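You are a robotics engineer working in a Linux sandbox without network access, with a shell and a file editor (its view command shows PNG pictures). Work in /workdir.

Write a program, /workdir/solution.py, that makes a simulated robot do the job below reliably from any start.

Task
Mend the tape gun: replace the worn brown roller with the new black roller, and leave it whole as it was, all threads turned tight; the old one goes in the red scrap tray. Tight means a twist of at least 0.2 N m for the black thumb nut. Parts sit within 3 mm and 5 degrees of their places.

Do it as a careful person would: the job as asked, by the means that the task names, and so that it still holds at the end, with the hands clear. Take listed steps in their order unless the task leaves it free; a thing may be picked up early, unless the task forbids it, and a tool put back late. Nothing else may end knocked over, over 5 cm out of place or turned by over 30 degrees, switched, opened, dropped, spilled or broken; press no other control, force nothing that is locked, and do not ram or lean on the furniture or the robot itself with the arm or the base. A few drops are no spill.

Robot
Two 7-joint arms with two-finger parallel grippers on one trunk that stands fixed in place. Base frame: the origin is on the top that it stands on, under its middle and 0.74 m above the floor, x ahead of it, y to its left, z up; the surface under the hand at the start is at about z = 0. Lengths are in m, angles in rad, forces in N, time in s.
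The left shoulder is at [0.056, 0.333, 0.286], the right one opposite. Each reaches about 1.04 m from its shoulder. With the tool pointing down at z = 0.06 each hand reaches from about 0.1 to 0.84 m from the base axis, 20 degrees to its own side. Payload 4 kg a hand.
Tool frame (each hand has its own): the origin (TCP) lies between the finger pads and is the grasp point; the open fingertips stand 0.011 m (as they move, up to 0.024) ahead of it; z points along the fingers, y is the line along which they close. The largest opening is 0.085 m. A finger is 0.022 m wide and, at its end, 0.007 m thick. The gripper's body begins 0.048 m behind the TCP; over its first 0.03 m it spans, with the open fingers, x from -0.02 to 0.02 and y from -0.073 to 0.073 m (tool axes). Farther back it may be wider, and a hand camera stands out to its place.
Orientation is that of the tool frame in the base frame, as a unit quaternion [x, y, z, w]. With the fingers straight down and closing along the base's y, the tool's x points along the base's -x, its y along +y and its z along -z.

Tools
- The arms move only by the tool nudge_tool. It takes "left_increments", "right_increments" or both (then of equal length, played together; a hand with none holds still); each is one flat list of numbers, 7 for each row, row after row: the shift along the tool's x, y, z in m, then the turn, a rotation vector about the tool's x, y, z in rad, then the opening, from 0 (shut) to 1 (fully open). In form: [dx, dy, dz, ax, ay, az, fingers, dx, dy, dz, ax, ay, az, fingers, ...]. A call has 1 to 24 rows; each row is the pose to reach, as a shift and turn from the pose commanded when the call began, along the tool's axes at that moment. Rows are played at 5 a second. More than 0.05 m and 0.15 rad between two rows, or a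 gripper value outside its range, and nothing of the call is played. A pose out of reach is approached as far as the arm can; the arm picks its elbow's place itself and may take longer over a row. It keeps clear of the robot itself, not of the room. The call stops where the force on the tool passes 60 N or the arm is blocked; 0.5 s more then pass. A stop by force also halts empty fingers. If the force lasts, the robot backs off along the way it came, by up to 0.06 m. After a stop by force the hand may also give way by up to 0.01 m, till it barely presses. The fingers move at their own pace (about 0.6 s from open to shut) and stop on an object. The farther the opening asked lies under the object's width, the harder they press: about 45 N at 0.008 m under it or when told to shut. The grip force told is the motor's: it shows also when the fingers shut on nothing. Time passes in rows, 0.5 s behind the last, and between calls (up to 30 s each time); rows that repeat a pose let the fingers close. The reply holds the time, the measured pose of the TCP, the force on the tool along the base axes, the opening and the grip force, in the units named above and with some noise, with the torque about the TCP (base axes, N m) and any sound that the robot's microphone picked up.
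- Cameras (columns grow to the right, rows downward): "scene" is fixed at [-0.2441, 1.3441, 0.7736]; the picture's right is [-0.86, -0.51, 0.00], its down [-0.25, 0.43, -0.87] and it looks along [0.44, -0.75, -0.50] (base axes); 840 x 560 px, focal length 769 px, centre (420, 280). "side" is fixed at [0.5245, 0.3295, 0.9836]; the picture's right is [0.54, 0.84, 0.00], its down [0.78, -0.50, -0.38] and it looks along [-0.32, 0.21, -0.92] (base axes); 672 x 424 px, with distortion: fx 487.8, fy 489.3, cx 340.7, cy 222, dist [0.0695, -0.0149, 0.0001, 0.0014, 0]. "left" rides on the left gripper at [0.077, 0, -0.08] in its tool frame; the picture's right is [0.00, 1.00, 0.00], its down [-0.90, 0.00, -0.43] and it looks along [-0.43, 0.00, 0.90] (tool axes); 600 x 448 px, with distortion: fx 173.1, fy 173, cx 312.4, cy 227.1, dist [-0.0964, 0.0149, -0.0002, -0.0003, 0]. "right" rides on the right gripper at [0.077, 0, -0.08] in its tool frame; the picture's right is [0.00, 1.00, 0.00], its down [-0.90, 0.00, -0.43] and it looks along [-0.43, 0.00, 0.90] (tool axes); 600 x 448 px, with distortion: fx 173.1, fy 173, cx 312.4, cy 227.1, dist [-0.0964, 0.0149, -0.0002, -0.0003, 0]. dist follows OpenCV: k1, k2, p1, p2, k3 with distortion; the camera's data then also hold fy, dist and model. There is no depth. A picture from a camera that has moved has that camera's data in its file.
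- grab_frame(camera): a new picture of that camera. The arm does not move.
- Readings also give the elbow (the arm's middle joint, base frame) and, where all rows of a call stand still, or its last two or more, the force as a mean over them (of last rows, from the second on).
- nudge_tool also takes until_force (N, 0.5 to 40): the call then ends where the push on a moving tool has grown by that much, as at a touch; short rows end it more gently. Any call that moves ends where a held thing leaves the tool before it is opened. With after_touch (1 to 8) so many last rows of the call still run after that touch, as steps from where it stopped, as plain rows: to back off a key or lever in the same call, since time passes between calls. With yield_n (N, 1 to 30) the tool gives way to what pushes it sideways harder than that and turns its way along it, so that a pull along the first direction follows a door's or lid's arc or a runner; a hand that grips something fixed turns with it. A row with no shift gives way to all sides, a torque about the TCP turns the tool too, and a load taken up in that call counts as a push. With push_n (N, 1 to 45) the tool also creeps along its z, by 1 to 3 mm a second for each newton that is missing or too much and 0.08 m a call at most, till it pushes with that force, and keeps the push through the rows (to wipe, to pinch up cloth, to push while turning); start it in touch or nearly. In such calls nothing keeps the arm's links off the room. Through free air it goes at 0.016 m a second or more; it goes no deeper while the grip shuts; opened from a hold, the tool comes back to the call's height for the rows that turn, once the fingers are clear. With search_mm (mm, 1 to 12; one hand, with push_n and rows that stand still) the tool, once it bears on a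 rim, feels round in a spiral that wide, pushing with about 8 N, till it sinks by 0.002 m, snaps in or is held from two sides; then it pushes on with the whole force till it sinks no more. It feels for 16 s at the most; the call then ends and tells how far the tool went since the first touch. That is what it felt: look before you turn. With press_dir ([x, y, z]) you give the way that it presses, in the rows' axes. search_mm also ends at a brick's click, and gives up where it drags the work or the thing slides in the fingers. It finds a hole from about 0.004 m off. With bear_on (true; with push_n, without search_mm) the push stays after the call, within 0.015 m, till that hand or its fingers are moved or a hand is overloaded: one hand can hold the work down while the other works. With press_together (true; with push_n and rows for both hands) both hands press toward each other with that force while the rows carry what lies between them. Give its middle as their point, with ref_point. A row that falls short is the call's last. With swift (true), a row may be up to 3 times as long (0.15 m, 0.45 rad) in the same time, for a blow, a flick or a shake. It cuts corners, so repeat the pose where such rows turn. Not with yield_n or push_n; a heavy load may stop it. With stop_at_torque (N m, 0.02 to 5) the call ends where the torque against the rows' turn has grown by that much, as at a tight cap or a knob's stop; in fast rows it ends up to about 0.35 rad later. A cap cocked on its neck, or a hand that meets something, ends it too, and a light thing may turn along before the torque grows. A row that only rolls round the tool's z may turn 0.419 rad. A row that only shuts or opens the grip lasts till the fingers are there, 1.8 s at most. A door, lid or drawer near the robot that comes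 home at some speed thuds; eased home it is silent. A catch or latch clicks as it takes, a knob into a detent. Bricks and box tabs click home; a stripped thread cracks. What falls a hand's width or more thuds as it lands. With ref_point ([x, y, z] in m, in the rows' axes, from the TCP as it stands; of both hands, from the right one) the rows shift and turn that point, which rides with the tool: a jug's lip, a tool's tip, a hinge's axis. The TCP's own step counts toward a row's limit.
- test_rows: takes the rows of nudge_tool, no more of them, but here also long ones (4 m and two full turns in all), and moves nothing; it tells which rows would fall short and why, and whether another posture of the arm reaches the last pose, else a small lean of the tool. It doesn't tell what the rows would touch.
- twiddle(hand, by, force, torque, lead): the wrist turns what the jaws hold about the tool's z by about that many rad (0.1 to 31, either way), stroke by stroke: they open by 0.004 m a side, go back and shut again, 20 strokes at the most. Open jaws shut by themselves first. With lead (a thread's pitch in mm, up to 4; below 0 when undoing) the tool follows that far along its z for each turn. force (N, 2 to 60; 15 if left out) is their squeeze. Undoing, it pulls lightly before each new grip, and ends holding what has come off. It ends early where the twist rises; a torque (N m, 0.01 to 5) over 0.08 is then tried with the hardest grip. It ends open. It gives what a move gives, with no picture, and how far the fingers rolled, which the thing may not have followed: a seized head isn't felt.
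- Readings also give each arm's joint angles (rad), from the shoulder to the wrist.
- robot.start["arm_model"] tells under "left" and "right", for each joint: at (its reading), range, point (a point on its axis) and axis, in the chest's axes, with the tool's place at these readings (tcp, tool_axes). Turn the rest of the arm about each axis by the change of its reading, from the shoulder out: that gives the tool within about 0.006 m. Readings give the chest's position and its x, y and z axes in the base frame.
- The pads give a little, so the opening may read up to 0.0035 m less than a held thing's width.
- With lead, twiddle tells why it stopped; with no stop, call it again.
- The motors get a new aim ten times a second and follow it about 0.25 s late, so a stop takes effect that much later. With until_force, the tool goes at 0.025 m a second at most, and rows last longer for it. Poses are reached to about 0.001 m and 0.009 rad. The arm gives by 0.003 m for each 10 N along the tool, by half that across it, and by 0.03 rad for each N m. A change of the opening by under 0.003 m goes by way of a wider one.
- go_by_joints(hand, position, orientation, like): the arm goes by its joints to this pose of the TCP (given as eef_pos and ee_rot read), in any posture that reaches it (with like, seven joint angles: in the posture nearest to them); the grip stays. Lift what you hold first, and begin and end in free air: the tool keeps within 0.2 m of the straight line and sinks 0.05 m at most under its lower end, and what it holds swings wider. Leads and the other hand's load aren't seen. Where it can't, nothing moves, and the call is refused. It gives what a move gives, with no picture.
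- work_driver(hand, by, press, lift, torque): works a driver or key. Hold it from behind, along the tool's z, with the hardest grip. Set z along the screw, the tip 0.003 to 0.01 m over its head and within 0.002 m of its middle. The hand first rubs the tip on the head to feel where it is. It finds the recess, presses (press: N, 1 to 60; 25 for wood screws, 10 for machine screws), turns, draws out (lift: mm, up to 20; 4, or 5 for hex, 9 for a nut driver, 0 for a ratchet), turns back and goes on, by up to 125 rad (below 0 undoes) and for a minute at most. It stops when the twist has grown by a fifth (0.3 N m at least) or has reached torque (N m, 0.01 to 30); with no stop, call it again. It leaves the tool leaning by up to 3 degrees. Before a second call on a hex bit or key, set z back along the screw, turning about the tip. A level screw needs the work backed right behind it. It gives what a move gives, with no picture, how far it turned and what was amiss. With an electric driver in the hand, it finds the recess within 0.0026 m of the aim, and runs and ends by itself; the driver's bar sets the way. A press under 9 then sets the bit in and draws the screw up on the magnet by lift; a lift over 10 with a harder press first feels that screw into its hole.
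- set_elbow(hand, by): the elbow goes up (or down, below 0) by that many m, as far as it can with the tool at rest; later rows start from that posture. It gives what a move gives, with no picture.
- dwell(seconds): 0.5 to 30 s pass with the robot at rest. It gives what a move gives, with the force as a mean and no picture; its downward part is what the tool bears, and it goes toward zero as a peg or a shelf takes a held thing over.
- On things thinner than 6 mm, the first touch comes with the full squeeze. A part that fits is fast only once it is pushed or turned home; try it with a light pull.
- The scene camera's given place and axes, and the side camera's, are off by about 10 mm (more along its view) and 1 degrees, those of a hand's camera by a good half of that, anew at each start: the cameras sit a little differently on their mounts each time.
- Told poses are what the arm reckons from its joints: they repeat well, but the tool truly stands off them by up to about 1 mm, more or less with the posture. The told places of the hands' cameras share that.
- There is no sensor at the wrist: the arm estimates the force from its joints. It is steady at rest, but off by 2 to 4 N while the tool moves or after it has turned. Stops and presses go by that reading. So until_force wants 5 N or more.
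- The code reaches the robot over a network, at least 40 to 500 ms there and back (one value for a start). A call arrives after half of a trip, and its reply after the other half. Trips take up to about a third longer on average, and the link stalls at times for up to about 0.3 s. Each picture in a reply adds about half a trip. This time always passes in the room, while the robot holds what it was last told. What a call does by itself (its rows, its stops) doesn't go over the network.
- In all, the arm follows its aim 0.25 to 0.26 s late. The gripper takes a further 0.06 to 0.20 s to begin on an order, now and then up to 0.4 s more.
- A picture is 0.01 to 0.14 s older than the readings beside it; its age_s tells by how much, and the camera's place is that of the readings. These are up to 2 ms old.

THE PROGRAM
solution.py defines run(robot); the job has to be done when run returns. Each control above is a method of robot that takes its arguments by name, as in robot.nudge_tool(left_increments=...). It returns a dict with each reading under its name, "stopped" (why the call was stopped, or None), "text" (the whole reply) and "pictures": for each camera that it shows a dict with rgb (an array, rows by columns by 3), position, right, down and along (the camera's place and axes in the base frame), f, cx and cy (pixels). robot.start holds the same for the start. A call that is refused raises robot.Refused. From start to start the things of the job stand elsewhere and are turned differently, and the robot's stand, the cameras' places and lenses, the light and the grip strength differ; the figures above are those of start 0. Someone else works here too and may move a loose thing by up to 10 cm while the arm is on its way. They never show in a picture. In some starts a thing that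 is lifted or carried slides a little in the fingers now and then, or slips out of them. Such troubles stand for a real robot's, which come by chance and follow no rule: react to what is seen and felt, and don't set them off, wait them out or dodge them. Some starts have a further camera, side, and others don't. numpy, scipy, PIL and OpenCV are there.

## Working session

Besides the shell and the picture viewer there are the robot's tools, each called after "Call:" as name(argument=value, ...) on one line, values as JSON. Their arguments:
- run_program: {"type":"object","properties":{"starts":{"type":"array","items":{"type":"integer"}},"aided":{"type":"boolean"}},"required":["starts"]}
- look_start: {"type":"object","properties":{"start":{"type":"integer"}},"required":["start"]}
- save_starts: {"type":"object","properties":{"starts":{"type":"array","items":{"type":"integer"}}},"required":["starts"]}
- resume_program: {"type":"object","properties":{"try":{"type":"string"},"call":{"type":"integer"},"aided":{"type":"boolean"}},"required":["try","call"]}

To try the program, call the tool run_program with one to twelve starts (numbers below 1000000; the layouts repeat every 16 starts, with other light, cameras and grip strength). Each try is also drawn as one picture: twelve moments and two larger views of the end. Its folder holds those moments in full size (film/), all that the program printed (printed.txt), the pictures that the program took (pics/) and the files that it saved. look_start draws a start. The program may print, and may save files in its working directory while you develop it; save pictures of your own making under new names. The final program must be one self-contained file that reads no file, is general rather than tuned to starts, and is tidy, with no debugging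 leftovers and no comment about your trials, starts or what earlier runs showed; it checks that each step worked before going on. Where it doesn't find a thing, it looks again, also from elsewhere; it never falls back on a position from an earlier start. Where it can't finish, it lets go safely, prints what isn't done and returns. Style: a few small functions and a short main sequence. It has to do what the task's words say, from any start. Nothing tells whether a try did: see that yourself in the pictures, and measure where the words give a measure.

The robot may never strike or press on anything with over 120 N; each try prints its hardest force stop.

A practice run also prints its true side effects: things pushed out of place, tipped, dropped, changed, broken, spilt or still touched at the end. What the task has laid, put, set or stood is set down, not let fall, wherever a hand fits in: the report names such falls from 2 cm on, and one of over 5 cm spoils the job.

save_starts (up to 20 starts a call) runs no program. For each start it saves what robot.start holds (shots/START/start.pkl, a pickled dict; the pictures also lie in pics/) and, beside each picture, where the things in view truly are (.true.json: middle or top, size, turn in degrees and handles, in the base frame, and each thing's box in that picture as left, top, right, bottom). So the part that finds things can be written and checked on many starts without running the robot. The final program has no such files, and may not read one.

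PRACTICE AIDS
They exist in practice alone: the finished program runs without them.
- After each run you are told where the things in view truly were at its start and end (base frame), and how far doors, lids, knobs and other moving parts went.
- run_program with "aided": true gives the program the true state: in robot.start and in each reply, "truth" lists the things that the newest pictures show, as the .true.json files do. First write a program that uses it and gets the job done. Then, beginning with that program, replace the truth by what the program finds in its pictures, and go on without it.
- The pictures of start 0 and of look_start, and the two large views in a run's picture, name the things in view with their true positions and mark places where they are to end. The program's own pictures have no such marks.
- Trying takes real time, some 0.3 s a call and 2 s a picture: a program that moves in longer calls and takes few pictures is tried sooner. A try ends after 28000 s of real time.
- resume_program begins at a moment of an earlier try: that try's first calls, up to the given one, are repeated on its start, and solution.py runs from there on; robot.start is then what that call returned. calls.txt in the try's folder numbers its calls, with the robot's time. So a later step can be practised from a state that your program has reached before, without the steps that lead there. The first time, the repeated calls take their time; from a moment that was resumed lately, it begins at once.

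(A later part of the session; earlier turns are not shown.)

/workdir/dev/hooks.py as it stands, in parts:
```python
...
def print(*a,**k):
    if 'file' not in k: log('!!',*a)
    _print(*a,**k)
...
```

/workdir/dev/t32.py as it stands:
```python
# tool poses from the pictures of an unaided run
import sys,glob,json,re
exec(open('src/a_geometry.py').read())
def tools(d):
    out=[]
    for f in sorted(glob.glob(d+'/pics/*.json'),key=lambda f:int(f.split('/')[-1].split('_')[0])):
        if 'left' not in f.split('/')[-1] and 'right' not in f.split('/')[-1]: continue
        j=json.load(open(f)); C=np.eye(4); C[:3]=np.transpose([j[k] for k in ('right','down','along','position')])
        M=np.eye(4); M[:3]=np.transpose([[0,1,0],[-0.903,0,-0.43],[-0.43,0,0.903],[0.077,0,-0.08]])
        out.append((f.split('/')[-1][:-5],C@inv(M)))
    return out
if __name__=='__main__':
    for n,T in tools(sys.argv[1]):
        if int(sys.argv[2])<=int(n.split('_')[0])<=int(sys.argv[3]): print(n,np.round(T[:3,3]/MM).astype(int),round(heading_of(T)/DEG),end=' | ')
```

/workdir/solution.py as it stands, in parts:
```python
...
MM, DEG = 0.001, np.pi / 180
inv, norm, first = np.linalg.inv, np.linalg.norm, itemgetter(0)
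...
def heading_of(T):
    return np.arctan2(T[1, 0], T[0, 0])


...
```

```bash
cd /workdir; python - <<'EOF'
import glob,cv2,numpy as np
ims=[]
for d in sorted(glob.glob('runs/039_*')):
    im=cv2.resize(cv2.imread(sorted(glob.glob(d+'/film/*.png'))[11]),(480,320),interpolation=cv2.INTER_AREA)
    cv2.putText(im,d[-3:],(5,20),0,0.7,(0,255,255),2); ims.append(im)
cv2.imwrite('v/ends.png',np.vstack([np.hstack(ims[i:i+4]) for i in (0,4,8)]))
EOF
for s in 149 150 155 147 148 157; do echo == $s; python - <<EOF
import sys; sys.argv=['x']; __name__='m'
exec(open('dev/t32.py').read())
L=tools('runs/039_start$s')
last=None
for n,T in L[18:]:
    k=int(n.split('_')[0])
    if 200<k<860 and norm((T-last)[:3,3])>0.025 or 200<k<460 and T[2,3]<0.105 and T[2,3]-last[2,3]>0.005: print(k,np.round(T[:3,3]/MM).astype(int),round(heading_of(T)/DEG),end=' | ')
    last=T
print()
EOF
done; cmp solution.py sol_final_039.py && echo same
```

```text
== 149
255 [228 322 100] 140 | 262 [179 160 150] 50 | 268 [180 159  87] 50 | 275 [208 255 330] 5 | 278 [300  87 329] 6 | 281 [195 259 330] 5 | 283 [236 239 150] 95 | 285 [236 240 118] 95 | 295 [236 240  90] 59 | 441 [227 243  99] 140 | 447 [249 150 150] 50 | 453 [249 149  85] 49 | 460 [233 249 329] 4 | 464 [288  89 331] 4 | 467 [197 255 328] 4 | 471 [224 286 151] 94 | 473 [224 286 116] 94 | 481 [ 90 140 150] 94 | 487 [ 90 142  91] 94 | 495 [225 250 329] 3 | 498 [287  90 330] 4 | 501 [195 256 328] 3 | 505 [206 286 150] 3 | 507 [206 283  97] 4 | 515 [321  41 150] 4 | 522 [318  40 124] 3 | 528 [197 284 150] 64 | 530 [197 284  84] 63 | 538 [178   5 152] 52 | 544 [178   4 113] 52 | 551 [341 391 148] 75 | 553 [341 389  79] 75 | 558 [197 281 150] 78 | 560 [196 280 113] 79 | 574 [317  39 150] 3 | 576 [320  41  94] 3 | 582 [205 286 150] 3 | 599 [ 90 141 150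] 94 | 601 [ 90 142  62] 94 | 606 [220 287 150] 93 | 608 [221 289 108] 93 | 623 [178 159 150] 50 | 625 [179 160  56] 50 | 630 [219 331 149] 93 | 632 [218 328 103] 93 | 642 [219 331 151] 92 | 644 [219 330 120] 92 | 651 [220 330  91] 138 | 732 [217 331 115] 136 | 738 [250 151 151] 49 | 740 [251 150  56] 49 | 746 [217 247 150] 91 | 748 [217 247 104] 91 | 760 [215 246 150] 92 | 762 [215 246 120] 92 | 768 [215 246  91] 137 | 
== 150
228 [356 249  99] 102 | 235 [240 120 149] 12 | 242 [241 120  87] 12 | 248 [456 314 329] -33 | 253 [296 214 330] -33 | 255 [310 179 150] 57 | 257 [310 178 119] 57 | 266 [311 178  89] 21 | 413 [307 177  99] 106 | 419 [350 360 149] 16 | 426 [350 360  86] 16 | 433 [446 319 329] -30 | 437 [292 212 329] -29 | 442 [328 214 150] 60 | 444 [328 214 115] 61 | 453 [300 429 151] 60 | 459 [300 429  90] 60 | 466 [445 320 329] -30 | 470 [294 211 331] -29 | 476 [313 222 149] -30 | 478 [312 221  98] -29 | 487 [599 290 150] -29 | 493 [599 291 124] -29 | 499 [303 226 150] -30 | 501 [303 225  83] -29 | 510 [107  93 150] -69 | 516 [108  94 114] -69 | 522 [473 464 152] 15 | 524 [473 465  79] 15 | 530 [303 226 150] -29 | 532 [302 225 116] -29 | 546 [600 291 149] -29 | 548 [601 290  94] -30 | 554 [310 222 150] -29 | 571 [301 431 149] 61 | 573 [301 430  60] 60 | 578 [326 214 150] 61 | 580 [327 215 110] 61 | 595 [240 118 150] -33 | 597 [239 119  56] -33 | 602 [348 250 150] 60 | 604 [348 251 100] 61 | 612 [348 251 115] 61 | 614 [350 250 150] 60 | 616 [348 251 120] 61 | 623 [348 251  91] 106 | 710 [352 248 116] 101 | 716 [351 360 150] 15 | 718 [350 359  57] 16 | 723 [305 177 150] 56 | 725 [305 180 103] 56 | 735 [305 181 149] 55 | 737 [306 180 121] 55 | 743 [306 179  91] 100 | 825 [306 183 114] 96 | 829 [359 247 149] 51 | 831 [357 247 118] 51 | 840 [358 248  87] 87 | 
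== 155
246 [219 164  99] 142 | 253 [141  20 150] 52 | 259 [140  21  85] 52 | 266 [236 248 328] 7 | 269 [297 -71 331] 7 | 272 [197  98 328] 7 | 274 [229  82 150] 97 | 276 [229  81 119] 96 | 286 [231  81  89] 60 | 432 [233  83  99] 149 | 438 [101 111 150] 59 | 444 [100 110  86] 59 | 451 [217 252 330] 13 | 454 [319 -59 329] 13 | 457 [198  99 328] 14 | 462 [223 124 150] 103 | 464 [223 124 116] 103 | 472 [230  -9 149] 104 | 478 [230  -9  91] 103 | 486 [216 253 329] 14 | 489 [319 -57 331] 13 | 492 [200  98 330] 14 | 496 [205 120 149] 13 | 498 [207 118  98] 13 | 506 [411  51 149] 13 | 513 [410  50 124] 14 | 519 [199 117 150] 73 | 521 [198 117  84] 74 | 529 [ 287 -145  149] 32 | 535 [ 289 -145  113] 32 | 542 [190 247 149] 60 | 544 [189 247  80] 60 | 549 [199 117 149] 73 | 551 [198 116 116] 74 | 565 [411  51 149] 13 | 567 [409  52  94] 13 | 573 [207 121 150] 13 | 590 [230 -10 150] 103 | 592 [231  -9  61] 103 | 597 [222 125 149] 103 | 599 [222 126 108] 103 | 614 [139  21 150] 52 | 616 [140  20  57] 52 | 621 [213 168 149] 103 | 623 [212 166 101] 103 | 634 [214 168 150] 103 | 636 [214 168 120] 102 | 643 [213 168  90] 147 | 734 [213 169 115] 144 | 741 [100 111 150] 59 | 743 [100 112  56] 59 | 748 [228  87 150] 100 | 750 [226  87 102] 100 | 761 [227  88 150] 99 | 763 [226  89 121] 100 | 769 [227  90  92] 144 | 856 [222  89 114] 138 | 
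== 147
216 [238 304  98] 134 | 223 [159 160 151] 44 | 229 [160 160  85] 44 | 235 [221 253 329] -1 | 239 [286  63 331] 0 | 242 [209 243 330] -1 | 244 [238 222 149] 90 | 246 [238 221 119] 89 | 256 [238 222  88] 53 | 381 [240 227  99] 137 | 388 [308  59 149] 47 | 394 [309  60  86] 47 | 401 [222 252 329] 2 | 404 [296  73 329] 2 | 407 [211 249 329] 2 | 411 [239 269 150] 92 | 414 [237 271 116] 92 | 422 [ 88 120 149] 92 | 428 [ 90 122  92] 92 | 435 [252 245 329] 2 | 439 [295  72 329] 2 | 442 [210 251 330] 2 | 446 [221 268 149] 2 | 448 [221 268  98] 2 | 456 [318 -39 151] 2 | 463 [318 -40 124] 2 | 469 [211 267 148] 62 | 471 [212 269  84] 62 | 479 [194  24 150] 49 | 485 [196  23 115] 49 | 492 [271 440 148] 60 | 494 [270 438  77] 60 | 499 [211 261 150] 77 | 501 [210 260 113] 77 | 516 [320 -39 150] 2 | 518 [320 -39  94] 2 | 522 [270 213 330] 1 | 525 [216 253 329] 2 | 531 [383  -9 151] 4 | 533 [384  -8  93] 3 | 538 [222 270 150] 2 | 556 [ 89 122 150] 92 | 558 [ 88 121  60] 92 | 563 [238 272 150] 91 | 565 [238 273 108] 92 | 579 [159 160 150] 44 | 581 [159 160  56] 44 | 587 [236 314 150] 92 | 589 [237 314 103] 92 | 599 [238 314 149] 91 | 601 [238 314 121] 91 | 607 [239 315  92] 137 | 694 [238 315 114] 133 | 700 [311  60 150] 47 | 702 [311  61  55] 47 | 708 [234 232 149] 88 | 710 [234 232 103] 88 | 720 [236 233 149] 87 | 722 [235 232 121] 87 | 728 [235 232  92] 133 | 825 [234 232 114] 127 | 829 [245 316 149] 82 | 831 [244 316 119] 82 | 840 [245 318  89] 118 | 
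== 148
220 [272 -33 100] 132 | 227 [340  61 149] 42 | 233 [340  60  86] 41 | 240 [329  72 330] -3 | 243 [ 306 -277  329] -4 | 246 [238 -92 329] -4 | 248 [ 267 -116  150] 86 | 250 [ 267 -116  118] 86 | 260 [ 267 -116   89] 50 | 396 [ 264 -113   98] 136 | 402 [ 319 -279  150] 1 | 408 [ 320 -280   86] 1 | 416 [315  81 330] 0 | 419 [ 317 -270  329] 1 | 422 [236 -90 329] 0 | 426 [264 -69 149] 91 | 428 [264 -70 116] 90 | 436 [350 140 152] 90 | 443 [350 141  90] 90 | 450 [313  81 330] 0 | 453 [ 314 -269  330] 0 | 456 [236 -90 329] 0 | 460 [247 -72 150] 0 | 462 [246 -71  98] 1 | 471 [ 99  50 150] 0 | 477 [ 97  50 124] 0 | 484 [229 -73 150] 0 | 486 [231 -71  81] 1 | 495 [ 222 -347  150] -123 | 501 [ 222 -348  112] -123 | 511 [114 -54 150] 45 | 513 [114 -54  79] 45 | 517 [ 295 -129  329] 0 | 520 [293  11 329] 0 | 527 [164 -15 149] 60 | 529 [165 -17  79] 60 | 534 [238 -72 150] 60 | 536 [238 -71 114] 60 | 550 [ 97  52 149] 0 | 552 [98 51 94] 0 | 558 [246 -71 150] 0 | 575 [350 141 148] 90 | 577 [350 141  62] 90 | 582 [263 -69 150] 90 | 584 [263 -69 107] 89 | 599 [339  60 150] 41 | 601 [339  60  56] 41 | 606 [265 -26 150] 89 | 608 [263 -27 103] 90 | 618 [264 -26 150] 89 | 620 [264 -27 121] 89 | 627 [264 -25  92] 134 | 719 [264 -26 114] 131 | 725 [ 319 -279  149] 0 | 727 [ 320 -279   57] 0 | 732 [ 259 -108  150] 86 | 734 [ 259 -108  103] 86 | 744 [ 259 -108  149] 86 | 746 [ 258 -107  122] 86 | 752 [ 259 -107   92] 131 | 859 [ 258 -107  115] 124 | 
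== 157
222 [227 147 100] -46 | 228 [150  10 149] -90 | 235 [149  11  87] -91 | 241 [278 255 329] 0 | 245 [276 -97 331] -1 | 248 [197  84 330] -1 | 250 [226  62 150] -91 | 252 [228  63 119] -91 | 262 [227  63  89] -128 | 393 [225  64  99] -44 | 399 [220 -20 149] -44 | 405 [220 -20  86] -45 | 412 [271 256 330] 1 | 416 [276 -95 329] 0 | 419 [194  85 331] 1 | 423 [226 104 149] -90 | 425 [224 105 116] -89 | 433 [160 -80 148] -90 | 443 [256  45 330] 1 | 446 [253 185 330] 1 | 452 [273 256 330] 1 | 455 [280 -94 331] 1 | 458 [194  83 330] 1 | 462 [165 -79 149] -89 | 464 [166 -82  62] -89 | 470 [369 261 149] -89 | 476 [370 261  98] -89 | 483 [272 255 329] 1 | 486 [278 -93 330] 1 | 489 [195  83 329] 1 | 494 [207 103 150] 1 | 496 [207 103  98] 1 | 504 [150 -81 149] 1 | 516 [199 103 149] -60 | 518 [198 103  84] -59 | 527 [ 290 -147  149] -50 | 533 [ 292 -147  114] -49 | 539 [322 404 151] 15 | 541 [324 403  80] 15 | 547 [198 102 151] -59 | 549 [199 103 116] -60 | 563 [150 -81 148] 1 | 565 [151 -81  94] 1 | 570 [208 102 149] 1 | 588 [371 260 151] -89 | 590 [371 260  60] -89 | 595 [224 105 151] -89 | 597 [226 105 107] -89 | 611 [150   8 149] -91 | 613 [150   8  57] -90 | 619 [224 147 150] -89 | 621 [224 147 101] -89 | 631 [223 147 150] -89 | 633 [223 147 120] -89 | 639 [224 146  91] -44 | 721 [227 146 116] -50 | 727 [221 -20 149] -44 | 729 [221 -20  57] -44 | 734 [221  61 149] -94 | 736 [221  63 103] -94 | 746 [221  62 149] -94 | 749 [221  63 121] -94 | 755 [221  62  91] -49 | 836 [226  65 114] -55 | 840 [241 148 150] -100 | 842 [242 147 118] -100 | 851 [241 147  87] -64 | 
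same
```

View /workdir/v/ends.png

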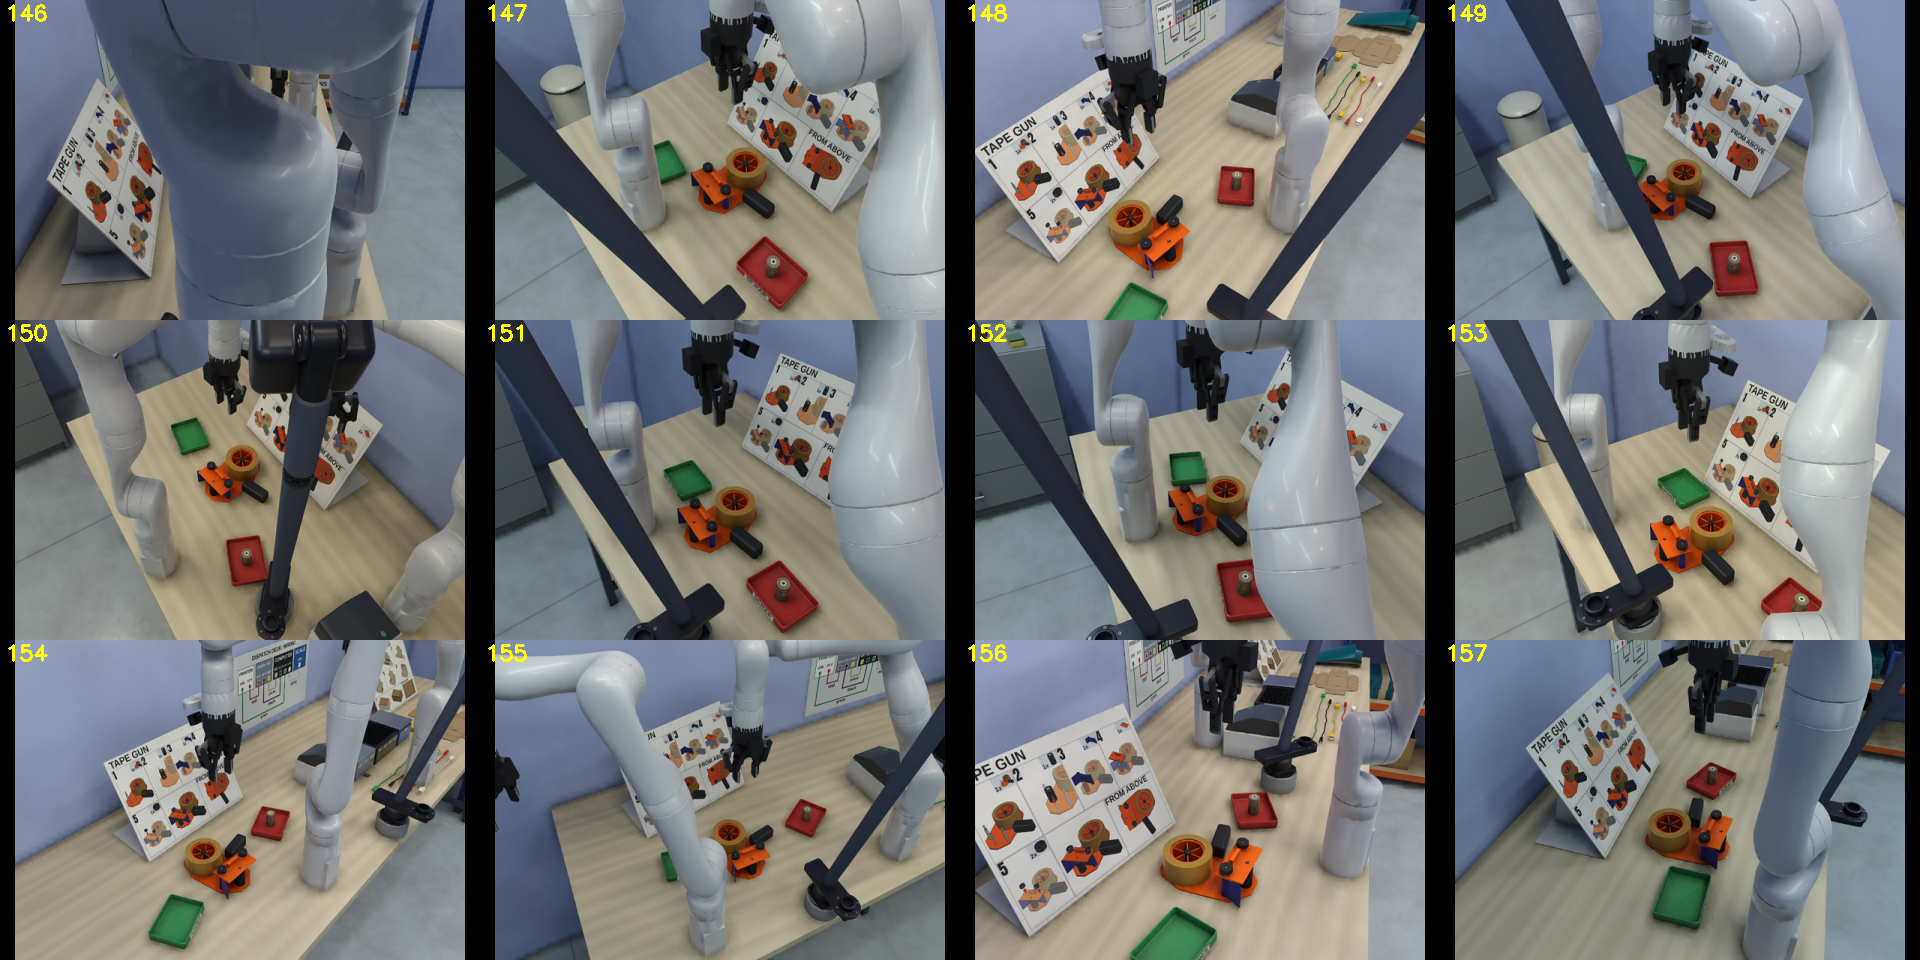

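```bash
cd /workdir; f=$(ls runs/039_start146/pics/*.png | sort -t/ -k4 -n | tail -n1); echo $f; cp $f v/last146.png; python -m py_compile solution.py && grep -c -i -E "truth|open\(|pickle|trial|debug" solution.py; wc -l solution.py
```

```text
runs/039_start146/pics/1168_right.png
0
1281 solution.py
```

View /workdir/v/last146.png

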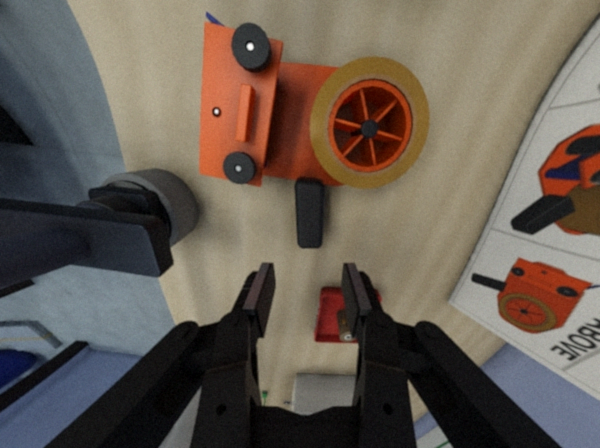

